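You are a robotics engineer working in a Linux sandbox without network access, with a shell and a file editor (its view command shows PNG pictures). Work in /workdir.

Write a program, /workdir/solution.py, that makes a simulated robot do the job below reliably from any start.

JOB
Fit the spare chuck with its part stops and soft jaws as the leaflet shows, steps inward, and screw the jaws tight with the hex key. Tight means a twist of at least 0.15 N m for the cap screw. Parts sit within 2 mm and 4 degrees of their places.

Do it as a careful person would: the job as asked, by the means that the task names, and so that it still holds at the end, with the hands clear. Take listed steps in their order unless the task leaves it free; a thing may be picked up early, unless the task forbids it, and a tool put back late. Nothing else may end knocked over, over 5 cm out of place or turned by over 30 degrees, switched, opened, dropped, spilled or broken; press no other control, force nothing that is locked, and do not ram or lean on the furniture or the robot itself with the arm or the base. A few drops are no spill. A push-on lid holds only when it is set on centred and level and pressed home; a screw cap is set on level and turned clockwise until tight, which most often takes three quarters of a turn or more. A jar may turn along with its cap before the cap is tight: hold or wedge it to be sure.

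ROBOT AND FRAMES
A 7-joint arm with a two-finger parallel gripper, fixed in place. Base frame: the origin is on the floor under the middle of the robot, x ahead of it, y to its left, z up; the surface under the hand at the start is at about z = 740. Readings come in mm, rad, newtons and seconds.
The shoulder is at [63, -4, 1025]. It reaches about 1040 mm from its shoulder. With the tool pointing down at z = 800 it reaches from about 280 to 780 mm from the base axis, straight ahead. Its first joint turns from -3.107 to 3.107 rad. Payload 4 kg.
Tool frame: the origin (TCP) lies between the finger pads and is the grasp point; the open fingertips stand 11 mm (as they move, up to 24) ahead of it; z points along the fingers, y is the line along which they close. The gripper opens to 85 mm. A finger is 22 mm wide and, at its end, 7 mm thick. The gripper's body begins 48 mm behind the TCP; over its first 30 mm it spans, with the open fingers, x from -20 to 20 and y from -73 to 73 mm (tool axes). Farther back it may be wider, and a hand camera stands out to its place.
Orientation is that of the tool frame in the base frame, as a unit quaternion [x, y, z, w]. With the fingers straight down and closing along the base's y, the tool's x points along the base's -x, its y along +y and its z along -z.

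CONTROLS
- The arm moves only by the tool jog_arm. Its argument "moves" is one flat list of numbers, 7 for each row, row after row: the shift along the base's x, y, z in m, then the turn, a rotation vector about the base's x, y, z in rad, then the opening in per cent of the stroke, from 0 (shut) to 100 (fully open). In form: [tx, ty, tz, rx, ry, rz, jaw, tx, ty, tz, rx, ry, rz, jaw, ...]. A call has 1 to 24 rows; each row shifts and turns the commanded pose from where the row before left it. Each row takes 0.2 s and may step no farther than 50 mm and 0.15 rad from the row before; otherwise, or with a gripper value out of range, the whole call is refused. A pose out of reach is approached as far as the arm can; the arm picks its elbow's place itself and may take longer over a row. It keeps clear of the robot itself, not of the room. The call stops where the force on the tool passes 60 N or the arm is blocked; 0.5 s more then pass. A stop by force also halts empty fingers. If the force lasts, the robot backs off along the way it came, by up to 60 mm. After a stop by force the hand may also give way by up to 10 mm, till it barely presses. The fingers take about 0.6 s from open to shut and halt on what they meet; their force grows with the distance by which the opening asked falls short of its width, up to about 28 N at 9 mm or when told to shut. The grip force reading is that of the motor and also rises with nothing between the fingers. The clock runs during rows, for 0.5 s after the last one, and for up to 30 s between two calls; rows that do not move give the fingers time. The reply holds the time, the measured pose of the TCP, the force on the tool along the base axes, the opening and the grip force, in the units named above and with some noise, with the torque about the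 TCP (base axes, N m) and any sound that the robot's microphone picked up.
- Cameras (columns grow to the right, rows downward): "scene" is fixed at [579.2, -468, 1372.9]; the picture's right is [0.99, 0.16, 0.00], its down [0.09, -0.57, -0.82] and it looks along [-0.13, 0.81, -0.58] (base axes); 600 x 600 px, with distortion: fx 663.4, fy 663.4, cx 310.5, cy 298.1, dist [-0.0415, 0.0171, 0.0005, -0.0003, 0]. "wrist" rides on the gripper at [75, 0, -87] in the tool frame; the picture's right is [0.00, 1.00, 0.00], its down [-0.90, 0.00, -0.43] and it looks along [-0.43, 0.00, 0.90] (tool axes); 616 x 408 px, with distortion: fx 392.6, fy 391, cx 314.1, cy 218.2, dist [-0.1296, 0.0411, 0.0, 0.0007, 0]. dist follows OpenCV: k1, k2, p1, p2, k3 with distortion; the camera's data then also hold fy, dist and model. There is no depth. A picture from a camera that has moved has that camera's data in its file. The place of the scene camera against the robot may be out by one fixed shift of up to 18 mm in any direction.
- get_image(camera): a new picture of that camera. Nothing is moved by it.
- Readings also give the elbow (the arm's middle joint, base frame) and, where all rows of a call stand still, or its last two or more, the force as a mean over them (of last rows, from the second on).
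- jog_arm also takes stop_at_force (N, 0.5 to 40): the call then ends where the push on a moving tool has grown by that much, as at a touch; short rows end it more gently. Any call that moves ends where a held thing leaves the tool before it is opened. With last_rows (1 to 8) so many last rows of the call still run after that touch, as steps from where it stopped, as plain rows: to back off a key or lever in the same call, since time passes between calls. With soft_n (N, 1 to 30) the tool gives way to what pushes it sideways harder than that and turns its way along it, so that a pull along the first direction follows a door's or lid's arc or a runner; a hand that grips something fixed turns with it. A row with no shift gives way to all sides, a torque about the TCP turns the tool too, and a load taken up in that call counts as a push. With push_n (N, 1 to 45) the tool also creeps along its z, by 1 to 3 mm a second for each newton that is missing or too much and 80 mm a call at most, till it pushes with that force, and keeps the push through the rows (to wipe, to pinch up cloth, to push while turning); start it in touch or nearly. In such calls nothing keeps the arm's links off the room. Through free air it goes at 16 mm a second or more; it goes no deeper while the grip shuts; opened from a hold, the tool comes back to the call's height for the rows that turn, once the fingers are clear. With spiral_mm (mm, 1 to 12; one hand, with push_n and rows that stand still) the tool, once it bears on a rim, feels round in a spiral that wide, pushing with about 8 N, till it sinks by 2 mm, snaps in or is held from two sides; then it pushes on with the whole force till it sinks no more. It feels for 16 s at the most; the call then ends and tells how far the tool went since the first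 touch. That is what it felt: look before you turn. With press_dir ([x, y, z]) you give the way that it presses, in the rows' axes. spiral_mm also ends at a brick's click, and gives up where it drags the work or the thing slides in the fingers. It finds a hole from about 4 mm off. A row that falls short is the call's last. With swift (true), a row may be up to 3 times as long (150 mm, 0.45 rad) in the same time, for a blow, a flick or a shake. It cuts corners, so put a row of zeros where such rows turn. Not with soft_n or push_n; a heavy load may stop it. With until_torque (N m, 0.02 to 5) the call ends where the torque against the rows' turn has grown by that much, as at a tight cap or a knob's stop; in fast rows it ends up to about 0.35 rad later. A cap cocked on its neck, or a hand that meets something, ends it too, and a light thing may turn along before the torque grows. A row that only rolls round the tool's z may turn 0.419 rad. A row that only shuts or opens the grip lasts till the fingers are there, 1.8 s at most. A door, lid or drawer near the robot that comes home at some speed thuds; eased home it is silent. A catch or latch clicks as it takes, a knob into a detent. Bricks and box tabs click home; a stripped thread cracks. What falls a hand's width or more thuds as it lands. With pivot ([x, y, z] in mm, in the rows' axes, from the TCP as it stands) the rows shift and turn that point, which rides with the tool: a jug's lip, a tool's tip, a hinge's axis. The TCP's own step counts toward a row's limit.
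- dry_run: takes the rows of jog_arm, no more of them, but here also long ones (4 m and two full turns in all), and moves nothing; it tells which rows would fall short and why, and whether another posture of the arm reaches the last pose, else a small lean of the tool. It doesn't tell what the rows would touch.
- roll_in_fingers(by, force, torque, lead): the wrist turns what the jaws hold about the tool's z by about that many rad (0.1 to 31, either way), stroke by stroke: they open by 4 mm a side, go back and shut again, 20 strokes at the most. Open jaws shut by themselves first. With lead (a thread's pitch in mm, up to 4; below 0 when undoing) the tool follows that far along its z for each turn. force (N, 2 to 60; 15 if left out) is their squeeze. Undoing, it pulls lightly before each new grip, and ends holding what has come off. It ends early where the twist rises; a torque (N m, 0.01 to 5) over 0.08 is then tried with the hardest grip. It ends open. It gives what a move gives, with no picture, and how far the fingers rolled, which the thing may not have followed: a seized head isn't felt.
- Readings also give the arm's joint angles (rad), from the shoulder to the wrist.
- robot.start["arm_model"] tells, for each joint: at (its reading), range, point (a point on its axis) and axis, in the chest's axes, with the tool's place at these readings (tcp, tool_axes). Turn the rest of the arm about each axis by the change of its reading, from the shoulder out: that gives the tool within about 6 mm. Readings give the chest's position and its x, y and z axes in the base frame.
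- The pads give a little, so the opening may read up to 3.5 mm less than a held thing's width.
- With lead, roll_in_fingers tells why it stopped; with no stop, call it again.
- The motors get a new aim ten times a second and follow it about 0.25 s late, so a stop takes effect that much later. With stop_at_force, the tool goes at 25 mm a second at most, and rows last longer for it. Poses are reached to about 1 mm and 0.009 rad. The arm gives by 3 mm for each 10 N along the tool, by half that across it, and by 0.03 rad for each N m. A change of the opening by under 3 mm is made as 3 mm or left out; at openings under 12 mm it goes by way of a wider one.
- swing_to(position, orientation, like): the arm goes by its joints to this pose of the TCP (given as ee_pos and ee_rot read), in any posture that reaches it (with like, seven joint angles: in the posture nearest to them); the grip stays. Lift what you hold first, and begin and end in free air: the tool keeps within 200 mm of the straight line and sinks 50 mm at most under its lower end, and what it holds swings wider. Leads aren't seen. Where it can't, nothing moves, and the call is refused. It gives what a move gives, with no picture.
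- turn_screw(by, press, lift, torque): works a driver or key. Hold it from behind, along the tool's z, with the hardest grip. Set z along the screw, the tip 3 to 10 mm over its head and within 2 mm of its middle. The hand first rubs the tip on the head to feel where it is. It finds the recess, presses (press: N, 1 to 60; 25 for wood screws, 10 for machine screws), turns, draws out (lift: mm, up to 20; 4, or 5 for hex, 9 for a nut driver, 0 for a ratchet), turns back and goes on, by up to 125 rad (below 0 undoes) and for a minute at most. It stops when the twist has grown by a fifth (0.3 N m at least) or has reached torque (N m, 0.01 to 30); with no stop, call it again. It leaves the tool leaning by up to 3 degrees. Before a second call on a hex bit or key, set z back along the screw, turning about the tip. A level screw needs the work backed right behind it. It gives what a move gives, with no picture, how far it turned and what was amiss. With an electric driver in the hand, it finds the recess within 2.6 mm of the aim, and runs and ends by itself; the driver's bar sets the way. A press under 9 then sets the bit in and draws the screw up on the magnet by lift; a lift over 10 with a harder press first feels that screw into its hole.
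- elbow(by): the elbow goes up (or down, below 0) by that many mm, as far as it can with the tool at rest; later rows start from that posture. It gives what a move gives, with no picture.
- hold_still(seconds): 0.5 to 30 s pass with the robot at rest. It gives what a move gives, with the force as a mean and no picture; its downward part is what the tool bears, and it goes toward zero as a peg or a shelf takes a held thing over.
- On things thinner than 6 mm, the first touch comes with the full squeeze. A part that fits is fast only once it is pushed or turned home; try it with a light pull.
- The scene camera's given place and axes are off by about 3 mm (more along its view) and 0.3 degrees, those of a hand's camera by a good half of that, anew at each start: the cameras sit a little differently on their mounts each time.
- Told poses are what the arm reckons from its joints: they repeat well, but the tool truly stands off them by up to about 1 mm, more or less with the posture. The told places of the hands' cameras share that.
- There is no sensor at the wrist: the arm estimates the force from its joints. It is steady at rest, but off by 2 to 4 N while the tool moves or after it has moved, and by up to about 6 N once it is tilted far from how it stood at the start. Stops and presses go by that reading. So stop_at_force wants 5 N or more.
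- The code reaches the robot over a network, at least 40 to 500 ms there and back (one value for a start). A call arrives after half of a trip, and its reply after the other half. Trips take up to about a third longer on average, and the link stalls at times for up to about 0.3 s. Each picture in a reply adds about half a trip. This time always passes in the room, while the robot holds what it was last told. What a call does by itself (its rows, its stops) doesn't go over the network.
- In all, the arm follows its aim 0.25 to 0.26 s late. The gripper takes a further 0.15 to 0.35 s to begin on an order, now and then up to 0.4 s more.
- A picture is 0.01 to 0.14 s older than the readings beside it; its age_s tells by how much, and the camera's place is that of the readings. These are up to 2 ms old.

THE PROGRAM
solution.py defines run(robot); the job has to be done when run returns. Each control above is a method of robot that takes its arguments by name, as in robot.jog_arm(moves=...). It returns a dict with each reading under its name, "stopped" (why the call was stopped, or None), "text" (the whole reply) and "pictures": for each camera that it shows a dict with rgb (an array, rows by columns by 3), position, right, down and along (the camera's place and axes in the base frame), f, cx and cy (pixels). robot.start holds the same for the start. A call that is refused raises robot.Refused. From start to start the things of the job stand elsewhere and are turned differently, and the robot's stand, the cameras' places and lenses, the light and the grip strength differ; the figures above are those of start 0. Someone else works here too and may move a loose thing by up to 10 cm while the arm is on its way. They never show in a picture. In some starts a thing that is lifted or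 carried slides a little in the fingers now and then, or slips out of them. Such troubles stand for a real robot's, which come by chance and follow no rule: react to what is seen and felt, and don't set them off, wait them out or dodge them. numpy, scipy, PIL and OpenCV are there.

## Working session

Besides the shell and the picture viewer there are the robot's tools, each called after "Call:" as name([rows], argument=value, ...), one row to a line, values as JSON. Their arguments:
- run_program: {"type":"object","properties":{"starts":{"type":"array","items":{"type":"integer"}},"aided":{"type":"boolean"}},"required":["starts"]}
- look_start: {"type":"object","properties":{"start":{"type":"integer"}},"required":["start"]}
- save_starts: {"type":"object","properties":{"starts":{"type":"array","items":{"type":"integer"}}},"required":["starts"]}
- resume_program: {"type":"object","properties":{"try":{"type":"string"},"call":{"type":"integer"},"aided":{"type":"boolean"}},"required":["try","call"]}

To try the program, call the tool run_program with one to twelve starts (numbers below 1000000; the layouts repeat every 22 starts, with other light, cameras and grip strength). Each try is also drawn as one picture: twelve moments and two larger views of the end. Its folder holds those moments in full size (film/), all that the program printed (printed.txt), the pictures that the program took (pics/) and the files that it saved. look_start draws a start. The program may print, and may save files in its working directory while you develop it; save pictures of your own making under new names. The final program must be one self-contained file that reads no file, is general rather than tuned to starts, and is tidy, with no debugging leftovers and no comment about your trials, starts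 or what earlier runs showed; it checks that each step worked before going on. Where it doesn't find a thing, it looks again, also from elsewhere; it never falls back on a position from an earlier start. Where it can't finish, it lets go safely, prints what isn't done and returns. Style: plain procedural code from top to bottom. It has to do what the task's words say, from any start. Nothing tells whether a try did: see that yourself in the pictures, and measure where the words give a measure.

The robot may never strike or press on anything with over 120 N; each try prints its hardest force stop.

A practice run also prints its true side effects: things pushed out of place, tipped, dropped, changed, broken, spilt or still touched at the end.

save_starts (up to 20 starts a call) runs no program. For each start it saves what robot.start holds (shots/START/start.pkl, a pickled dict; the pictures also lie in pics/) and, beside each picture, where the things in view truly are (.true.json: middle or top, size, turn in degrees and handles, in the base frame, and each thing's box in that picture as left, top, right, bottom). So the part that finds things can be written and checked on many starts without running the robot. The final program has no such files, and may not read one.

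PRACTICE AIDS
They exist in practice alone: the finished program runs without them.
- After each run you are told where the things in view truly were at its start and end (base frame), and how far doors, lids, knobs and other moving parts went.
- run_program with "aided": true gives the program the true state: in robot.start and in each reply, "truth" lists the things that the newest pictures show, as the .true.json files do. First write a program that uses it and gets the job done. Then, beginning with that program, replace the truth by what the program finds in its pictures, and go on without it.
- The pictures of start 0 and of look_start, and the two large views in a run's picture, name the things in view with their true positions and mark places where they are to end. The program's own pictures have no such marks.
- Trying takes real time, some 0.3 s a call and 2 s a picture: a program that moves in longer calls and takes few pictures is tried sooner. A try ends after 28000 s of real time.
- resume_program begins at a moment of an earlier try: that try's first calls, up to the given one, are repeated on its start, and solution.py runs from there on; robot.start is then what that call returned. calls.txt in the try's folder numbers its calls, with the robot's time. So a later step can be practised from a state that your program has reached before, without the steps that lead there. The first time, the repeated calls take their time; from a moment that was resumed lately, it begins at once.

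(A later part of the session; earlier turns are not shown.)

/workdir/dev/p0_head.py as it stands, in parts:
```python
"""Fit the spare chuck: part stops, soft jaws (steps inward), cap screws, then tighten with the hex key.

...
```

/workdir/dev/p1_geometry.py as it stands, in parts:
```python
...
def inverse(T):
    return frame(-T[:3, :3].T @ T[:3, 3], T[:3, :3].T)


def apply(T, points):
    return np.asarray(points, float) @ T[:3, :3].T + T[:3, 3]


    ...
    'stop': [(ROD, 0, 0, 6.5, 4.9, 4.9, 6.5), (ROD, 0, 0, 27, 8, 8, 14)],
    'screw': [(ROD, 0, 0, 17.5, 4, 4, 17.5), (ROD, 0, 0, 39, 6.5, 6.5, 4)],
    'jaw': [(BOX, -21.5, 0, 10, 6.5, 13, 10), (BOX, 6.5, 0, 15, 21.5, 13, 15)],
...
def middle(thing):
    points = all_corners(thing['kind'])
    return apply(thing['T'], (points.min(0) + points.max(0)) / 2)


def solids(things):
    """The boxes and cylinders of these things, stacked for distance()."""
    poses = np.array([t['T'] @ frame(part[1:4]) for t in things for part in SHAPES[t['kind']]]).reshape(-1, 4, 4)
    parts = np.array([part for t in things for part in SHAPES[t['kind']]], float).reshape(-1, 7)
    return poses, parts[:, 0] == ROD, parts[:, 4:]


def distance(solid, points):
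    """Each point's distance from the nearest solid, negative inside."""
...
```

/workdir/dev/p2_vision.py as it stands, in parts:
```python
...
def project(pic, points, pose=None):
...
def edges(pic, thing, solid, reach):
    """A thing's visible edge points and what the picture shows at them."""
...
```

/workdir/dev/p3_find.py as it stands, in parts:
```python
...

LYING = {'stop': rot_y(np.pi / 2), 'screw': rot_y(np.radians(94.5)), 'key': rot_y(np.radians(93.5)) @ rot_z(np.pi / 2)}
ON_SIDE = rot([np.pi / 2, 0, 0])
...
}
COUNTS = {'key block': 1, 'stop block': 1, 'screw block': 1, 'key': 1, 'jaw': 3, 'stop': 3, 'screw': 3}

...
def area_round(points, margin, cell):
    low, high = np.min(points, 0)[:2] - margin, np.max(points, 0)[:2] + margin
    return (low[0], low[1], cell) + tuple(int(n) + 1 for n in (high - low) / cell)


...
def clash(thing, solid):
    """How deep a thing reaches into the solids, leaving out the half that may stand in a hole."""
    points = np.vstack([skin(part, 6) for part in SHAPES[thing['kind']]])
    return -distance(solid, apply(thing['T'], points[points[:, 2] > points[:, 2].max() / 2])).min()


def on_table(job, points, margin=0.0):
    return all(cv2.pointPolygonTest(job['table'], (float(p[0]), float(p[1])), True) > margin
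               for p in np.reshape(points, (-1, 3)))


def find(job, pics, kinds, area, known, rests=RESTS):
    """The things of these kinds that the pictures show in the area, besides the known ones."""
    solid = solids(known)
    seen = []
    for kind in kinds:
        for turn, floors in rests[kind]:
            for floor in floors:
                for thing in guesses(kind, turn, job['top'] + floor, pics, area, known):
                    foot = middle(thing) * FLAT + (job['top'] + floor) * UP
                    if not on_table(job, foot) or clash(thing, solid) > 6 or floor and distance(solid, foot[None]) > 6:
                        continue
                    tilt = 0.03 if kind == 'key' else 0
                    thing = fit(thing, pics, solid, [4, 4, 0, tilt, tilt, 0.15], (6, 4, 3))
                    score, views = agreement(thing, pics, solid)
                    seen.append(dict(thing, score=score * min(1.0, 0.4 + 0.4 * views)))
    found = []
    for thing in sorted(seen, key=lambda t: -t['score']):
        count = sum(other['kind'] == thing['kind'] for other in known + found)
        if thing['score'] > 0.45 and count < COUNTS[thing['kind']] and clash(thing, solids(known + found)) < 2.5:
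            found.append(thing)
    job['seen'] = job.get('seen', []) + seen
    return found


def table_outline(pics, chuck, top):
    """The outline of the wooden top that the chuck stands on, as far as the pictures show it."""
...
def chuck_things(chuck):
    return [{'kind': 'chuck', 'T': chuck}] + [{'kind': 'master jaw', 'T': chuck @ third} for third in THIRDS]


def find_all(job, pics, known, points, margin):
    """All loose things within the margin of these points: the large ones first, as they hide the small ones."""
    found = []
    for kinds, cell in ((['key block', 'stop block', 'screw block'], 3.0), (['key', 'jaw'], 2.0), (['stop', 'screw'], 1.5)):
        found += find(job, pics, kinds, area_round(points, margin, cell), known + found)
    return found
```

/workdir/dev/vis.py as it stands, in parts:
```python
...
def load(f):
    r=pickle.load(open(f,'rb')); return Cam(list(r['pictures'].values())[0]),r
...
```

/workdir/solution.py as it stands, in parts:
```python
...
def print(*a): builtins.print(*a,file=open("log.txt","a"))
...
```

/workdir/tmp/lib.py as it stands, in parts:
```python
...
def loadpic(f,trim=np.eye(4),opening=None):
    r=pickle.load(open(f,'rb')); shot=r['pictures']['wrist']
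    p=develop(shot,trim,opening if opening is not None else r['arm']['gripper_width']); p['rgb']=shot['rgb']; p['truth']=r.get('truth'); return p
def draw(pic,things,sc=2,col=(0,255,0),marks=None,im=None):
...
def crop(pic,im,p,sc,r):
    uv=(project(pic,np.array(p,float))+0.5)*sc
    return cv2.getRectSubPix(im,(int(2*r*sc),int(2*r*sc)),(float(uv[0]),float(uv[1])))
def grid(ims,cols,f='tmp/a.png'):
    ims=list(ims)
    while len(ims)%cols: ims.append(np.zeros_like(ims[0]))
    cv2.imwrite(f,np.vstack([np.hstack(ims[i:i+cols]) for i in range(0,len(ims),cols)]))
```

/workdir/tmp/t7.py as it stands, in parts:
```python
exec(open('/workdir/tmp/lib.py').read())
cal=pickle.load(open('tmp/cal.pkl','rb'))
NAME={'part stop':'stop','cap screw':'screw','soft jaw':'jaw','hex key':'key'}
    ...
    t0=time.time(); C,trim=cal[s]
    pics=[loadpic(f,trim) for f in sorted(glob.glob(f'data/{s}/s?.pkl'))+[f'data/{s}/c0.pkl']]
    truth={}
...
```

```bash
cd /workdir; cat > tmp/t9.py <<'E'
exec(open('/workdir/tmp/lib.py').read())
cal=pickle.load(open('tmp/cal.pkl','rb'))
ims=[]
for s in (0,3,17,18):
    C,trim=cal[s]
    pics=[loadpic(f,trim) for f in sorted(glob.glob(f'data/{s}/s?.pkl'))+[f'data/{s}/c0.pkl']]
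    close=[loadpic(f,trim) for f in sorted(glob.glob(f'data/{s}/p*.pkl'))]
    job={'top':C[2,3]-61}; job['table']=table_outline(pics,C,job['top'])
    known=chuck_things(C); solid=solids(known)
    f=find(job,pics,['screw'],area_round(job['table'][:,0],0,1.5),known)
    for t in [t for t in f if t['T'][2,2]<0.5][:2]:
        tr=[u for p in pics for u in p['truth'] if u['name']=='cap screw' and np.linalg.norm(u['centre']-middle(t))<9]
        print(s,t['score'],apply(inverse(t['T']),tr[0]['centre']) if tr else None,tr[:1])
        a=max([edges(p,t,solid,3) for p in pics],key=lambda m:m['share'])
        b=min(close,key=lambda p:np.linalg.norm(project(p,middle(t))-p['centre']))
        b=edges(b,t,solid,3)
        for m in (a,b): ims.append(crop(m['pic'],draw(m['pic'],[t],5,marks=[m]),middle(t),5,45)); print('   ',[np.percentile(m[k],[10,50,90]) for k in ('offset','rise','filled')])
grid(ims,4)
E
python tmp/t9.py
```

```text
0 0.7339974804402564 [ 3.44  0.34 21.88] [{'name': 'cap screw', 'centre': [489.0, 213.0, 745.0], 'size': [13.0, 13.0, 43.0], 'yaw': -165.0, 'tilt': 85, 'foot_top_z': [735.0, 755.0]}]
    [array([-1.76, -0.13,  0.62]), array([0.09, 0.19, 0.25]), array([0.02, 1.  , 1.  ])]
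    [array([-3.15, -0.32,  1.35]), array([0.06, 0.13, 0.18]), array([0.39, 1.  , 1.  ])]
0 0.5363763219342385 [ 3.52 -0.33 20.93] [{'name': 'cap screw', 'centre': [720.0, 164.0, 745.0], 'size': [13.0, 13.0, 43.0], 'yaw': 86.0, 'tilt': 85, 'foot_top_z': [735.0, 755.0]}]
    [array([-2.74, -0.5 ,  1.35]), array([0.1 , 0.2 , 0.28]), array([0.59, 1.  , 1.  ])]
    [array([-2.44,  0.46,  2.49]), array([0.04, 0.17, 0.29]), array([0.51, 1.  , 1.  ])]
3 0.7610493906995593 [ 3.26  0.65 23.37] [{'name': 'cap screw', 'centre': [368.0, 248.0, 745.0], 'size': [13.0, 13.0, 43.0], 'yaw': -13.0, 'tilt': 85, 'foot_top_z': [735.0, 755.0]}]
    [array([-2.18, -0.25,  0.78]), array([0.1 , 0.21, 0.28]), array([0.64, 1.  , 1.  ])]
    [array([-2.89, -0.24,  1.8 ]), array([0.07, 0.18, 0.3 ]), array([0.06, 1.  , 1.  ])]
3 0.5991161303890576 [ 3.43  1.95 21.23] [{'name': 'cap screw', 'centre': [482.0, 272.0, 745.0], 'size': [13.0, 13.0, 43.0], 'yaw': -66.0, 'tilt': 85, 'foot_top_z': [735.0, 755.0]}]
    [array([-2.35, -0.17,  2.77]), array([0.1 , 0.17, 0.23]), array([0.19, 1.  , 1.  ])]
    [array([-2.27,  0.61,  3.5 ]), array([0.04, 0.15, 0.22]), array([0.04, 1.  , 1.  ])]
17 0.7943712035857742 [ 2.9   0.31 22.51] [{'name': 'cap screw', 'centre': [724.0, 87.0, 745.0], 'size': [13.0, 13.0, 43.0], 'yaw': -178.0, 'tilt': 85, 'foot_top_z': [735.0, 755.0]}]
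    [array([-0.62, -0.37, -0.08]), array([0.18, 0.24, 0.3 ]), array([0.98, 1.  , 1.  ])]
    [array([-2.1 , -0.64,  0.1 ]), array([0.12, 0.18, 0.25]), array([0.41, 1.  , 1.  ])]
17 0.5511573861074385 [ 2.97 -1.34 21.63] [{'name': 'cap screw', 'centre': [453.0, 308.0, 745.0], 'size': [13.0, 13.0, 43.0], 'yaw': -96.0, 'tilt': 85, 'foot_top_z': [735.0, 755.0]}]
    [array([-1.85,  0.12,  3.29]), array([0.06, 0.14, 0.21]), array([0.52, 1.  , 1.  ])]
    [array([-1.  ,  0.73,  2.21]), array([0.03, 0.14, 0.28]), array([0.31, 1.  , 1.  ])]
18 0.6998345016332643 [ 4.17  1.51 22.99] [{'name': 'cap screw', 'centre': [504.0, -133.0, 745.0], 'size': [13.0, 13.0, 43.0], 'yaw': -18.0, 'tilt': 84, 'foot_top_z': [737.0, 754.0]}]
    [array([-1.06, -0.18,  0.02]), array([0.06, 0.23, 0.28]), array([1., 1., 1.])]
    [array([-2.45, -0.68,  0.35]), array([0.05, 0.19, 0.25]), array([0.49, 1.  , 1.  ])]
18 0.6462454760360474 [ 4.15  2.49 23.26] [{'name': 'cap screw', 'centre': [647.0, -18.0, 745.0], 'size': [13.0, 13.0, 43.0], 'yaw': 27.0, 'tilt': 84, 'foot_top_z': [737.0, 754.0]}]
    [array([-2.91, -0.02,  2.67]), array([0.06, 0.18, 0.23]), array([0., 1., 1.])]
    [array([-3.5 , -0.05,  3.2 ]), array([0.04, 0.15, 0.26]), array([0.  , 0.96, 1.  ])]
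```

View /workdir/tmp/a.png

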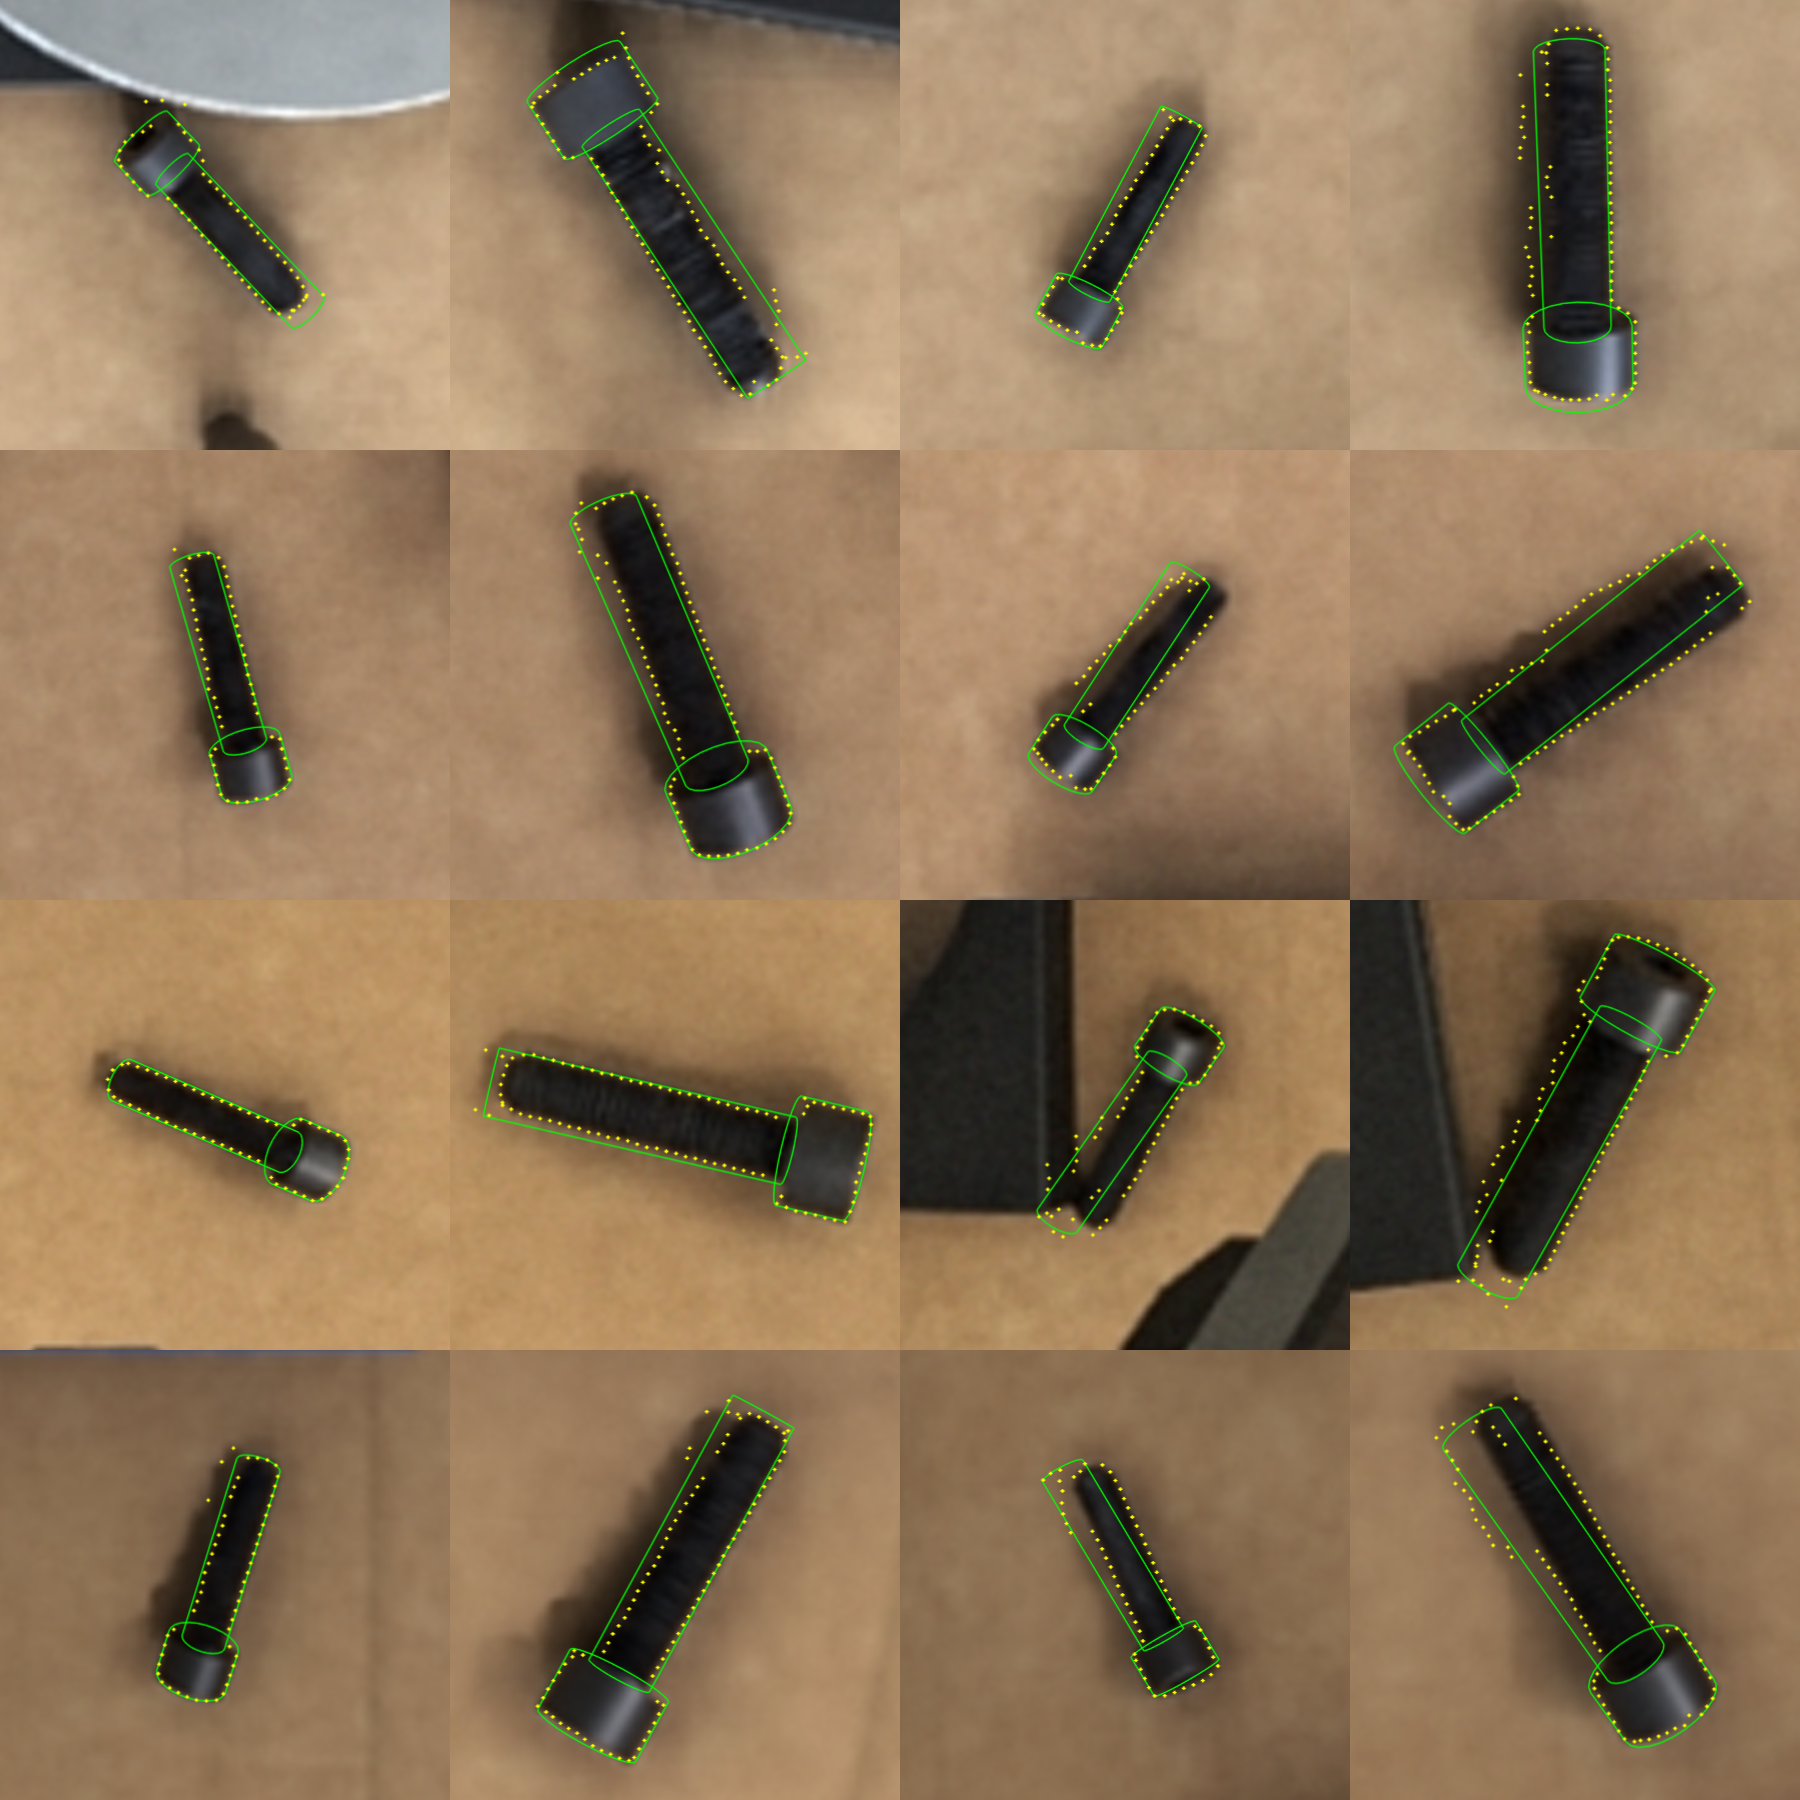

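```bash
cd /workdir; sed -i 's/np.radians(94.5)/np.radians(85.0)/; s/np.radians(93.5)/np.radians(86.5)/' dev/p3_find.py; sed -i "s/(ROD, 0, 0, 17.5, 4, 4, 17.5)/(ROD, 0, 0, 17.5, 3.7, 3.7, 17.5)/" dev/p1_geometry.py
python - <<'E'
p=open('dev/p3_find.py').read()
p=p.replace("((['key block', 'stop block', 'screw block'], 3.0), (['key', 'jaw'], 2.0), (['stop', 'screw'], 1.5))","((['key'], 2.5), (BLOCKS, 3.0), (['jaw'], 2.0), (['stop', 'screw'], 1.5))")
p=p.replace("COUNTS = {","BLOCKS = ['key block', 'stop block', 'screw block']\nCOUNTS = {")
p=p.replace("""                    if not on_table(job, foot) or clash(thing, solid) > 6 or floor and distance(solid, foot[None]) > 6:
""","""                    borne = floor == 0 or kind == 'key' or distance(solid, foot[None])[0] < 6
                    if not borne or not on_table(job, foot) or clash(thing, solid) > 6:
""")
open('dev/p3_find.py','w').write(p)
E
python tmp/t9.py | grep -v "^ " | cut -c1-60;  python tmp/t7.py 2>&1 | cut -c1-260 | grep -v "ghosts\|leaflet"
```

```text
0 0.9131006973963955 [ 0.8  -0.54 20.87] [{'name': 'cap scre
0 0.8736165765082384 [ 0.86 -0.29 21.48] [{'name': 'cap scre
3 0.9727713856263677 [ 0.85  0.34 22.12] [{'name': 'cap scre
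3 0.8482553644673402 [ 0.75 -1.13 20.95] [{'name': 'cap scre
17 0.7883102400154719 [ 0.37 -0.05 21.46] [{'name': 'cap scr
17 0.7813034490627899 [ 0.37 -0.31 21.54] [{'name': 'cap scr
18 0.9679383906669662 [ 1.75  1.7  22.29] [{'name': 'cap scr
18 0.9311162955403399 [ 1.62 -1.51 20.87] [{'name': 'cap scr
== 0 15.3 s 78 cands
  MISSED stop [461.0, 181.0, 760.0] 0 [-155.67    2.09  -41.29] (0.4321232609363376, 'screw')
  MISSED jaw [305.0, 325.0, 755.0] 0 [-164.16  214.22  -46.29] None
  MISSED screw [572.0, 44.0, 745.0] 85 [-174.04 -173.27  -56.29] None
  MISSED key [782.0, 270.0, 793.0] 0 [ 134.26 -161.94   -8.29] (0.34972224431076493, 'key')
   stop:0.97/0.9 jaw:0.93/0.6/-1 stop:0.97/0.9 jaw:0.97/0.8/0 screw:0.91/1.2 screw:0.87/0.9 key block:0.54/5.1/-0 stop block:0.99/0.3/0 screw block:1.00/0.9/-0
== 1 12.1 s 47 cands
  MISSED stop [449.0, 71.0, 760.0] 0 [-192.18  182.54  -40.75] None
  MISSED jaw [528.0, 5.0, 755.0] 0 [-183.21   79.99  -45.75] None
  MISSED key [989.0, -23.0, 793.0] 0 [ 122.21 -266.45   -7.75] (0.28284152667233503, 'key')
  MISSED key block [989.0, -23.0, 763.0] 0 [ 122.21 -266.45  -37.75] (0.43075048235360686, 'key block')
   jaw:0.96/0.4/1 stop:0.89/1.0 jaw:0.92/0.6/-1 stop:0.88/0.7 screw:0.98/0.3 screw:0.85/0.6 screw:0.98/1.3 screw block:1.00/0.8/0 stop block:0.99/0.6/-0
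== 2 15.5 s 76 cands
   stop:0.97/0.1 jaw:0.92/0.5/0 stop:0.98/0.4 jaw:0.86/0.9/0 stop:0.98/0.2 jaw:0.91/0.8/-0 screw:0.80/0.5 screw:0.86/0.3 screw:0.93/0.4 key:0.50/1.0/-1 key block:0.74/1.0/-0 stop block:0.99/1.2/-0 screw block:0.99/0.6/-0
== 3 15.0 s 69 cands
  MISSED jaw [140.0, 398.0, 755.0] 0 [-179.45  132.1   -46.23] None
   stop:0.93/1.1 jaw:0.97/0.7/0 stop:0.96/1.3 jaw:0.98/0.6/-1 stop:0.98/1.1 screw:0.85/1.5 screw:0.97/1.1 screw:0.84/1.0 key:0.73/1.6/-0 key block:0.83/1.0/0 screw block:1.00/0.9/0 stop block:0.99/0.7/-0
== 5 9.7 s 79 cands
  MISSED stop [416.0, 528.0, 760.0] 0 [-194.38  328.3   -40.91] None
   jaw:0.88/0.5/0 stop:0.99/0.5 jaw:0.75/0.6/-0 stop:0.98/0.5 jaw:0.94/0.3/-0 screw:0.80/0.8 screw:0.64/0.6 screw:0.96/0.8 key:0.47/0.7/-0 key block:0.84/0.6/-0 screw block:1.00/0.9/0 stop block:0.99/0.6/0
  EXTRA stop [532.68 254.59 759.91] 0.51
== 8 14.6 s 72 cands
  MISSED jaw [264.0, 756.0, 755.0] 0 [161.66 397.08 -45.09] None
  MISSED key [649.0, 273.0, 793.0] 0 [  91.88 -216.63   -7.09] (0.41708558089026593, 'key')
  MISSED key block [649.0, 273.0, 763.0] 0 [  91.88 -216.63  -37.09] None
   stop:0.94/0.4 stop:0.94/0.7 jaw:0.82/0.9/-1 stop:0.74/1.2 jaw:0.95/0.9/1 screw:0.71/0.7 screw:0.56/1.4 screw:0.67/0.9 stop block:1.00/1.0/0 screw block:1.00/1.3/-0
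== 10 15.2 s 71 cands
   stop:0.94/0.9 jaw:0.95/0.7/-0 stop:0.99/0.9 jaw:0.92/1.5/1 stop:0.73/0.7 jaw:0.96/1.2/-1 screw:0.52/2.6 screw:0.94/1.0 screw:0.83/1.1 key:0.75/1.3/-1 key block:0.89/0.7/-0 screw block:1.00/0.7/0 stop block:1.00/0.3/-0
== 11 9.6 s 74 cands
   stop:0.97/0.5 jaw:0.94/1.1/-1 stop:0.81/0.2 jaw:0.97/1.1/1 stop:0.96/1.0 jaw:0.94/0.8/-0 screw:0.84/0.7 screw:0.91/0.9 screw:1.00/0.6 key:0.66/2.2/1 stop block:0.99/0.5/0 screw block:1.00/1.1/-0 key block:0.67/2.0/0
== 13 9.6 s 73 cands
   stop:0.96/0.5 jaw:0.86/0.4/0 stop:0.94/1.0 jaw:0.99/0.3/1 stop:0.87/2.6 jaw:0.98/1.0/0 screw:0.94/0.8 screw:0.71/4.7 screw:0.76/0.6 key:0.71/2.0/1 key block:0.88/1.1/0 stop block:0.99/0.7/0 screw block:0.99/0.4/-0
== 15 8.0 s 74 cands
   stop:0.96/0.9 jaw:0.91/0.8/-0 stop:0.99/0.7 jaw:0.93/0.6/-0 stop:0.96/0.7 jaw:0.81/0.3/-0 screw:0.99/0.9 screw:0.99/0.3 screw:0.90/0.5 key:0.69/1.2/-0 key block:0.89/0.6/-0 screw block:1.00/0.4/0 stop block:1.00/0.4/-0
== 17 15.6 s 76 cands
   stop:0.99/0.3 jaw:0.98/0.8/0 stop:0.99/0.8 jaw:0.93/0.6/-0 stop:0.73/0.6 jaw:0.63/0.2/-0 screw:0.58/1.7 screw:0.78/0.5 screw:0.79/0.4 key:0.71/1.9/0 key block:0.84/0.9/0 stop block:1.00/0.3/-0 screw block:0.99/0.6/-0
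== 18 9.5 s 84 cands
  MISSED stop [829.0, 400.0, 760.0] 0 [169.44 248.63 -42.11] None
  MISSED stop [472.0, 497.0, 760.0] 0 [-187.36  346.38  -42.11] None
   jaw:0.96/1.4/1 stop:0.95/2.1 jaw:0.80/1.4/-0 jaw:0.93/1.5/-0 screw:0.93/2.3 screw:0.97/2.6 screw:0.76/2.0 stop block:0.98/1.2/0 screw block:0.99/1.9/-0 key:0.66/1.9/-0 key block:0.84/1.5/0
```

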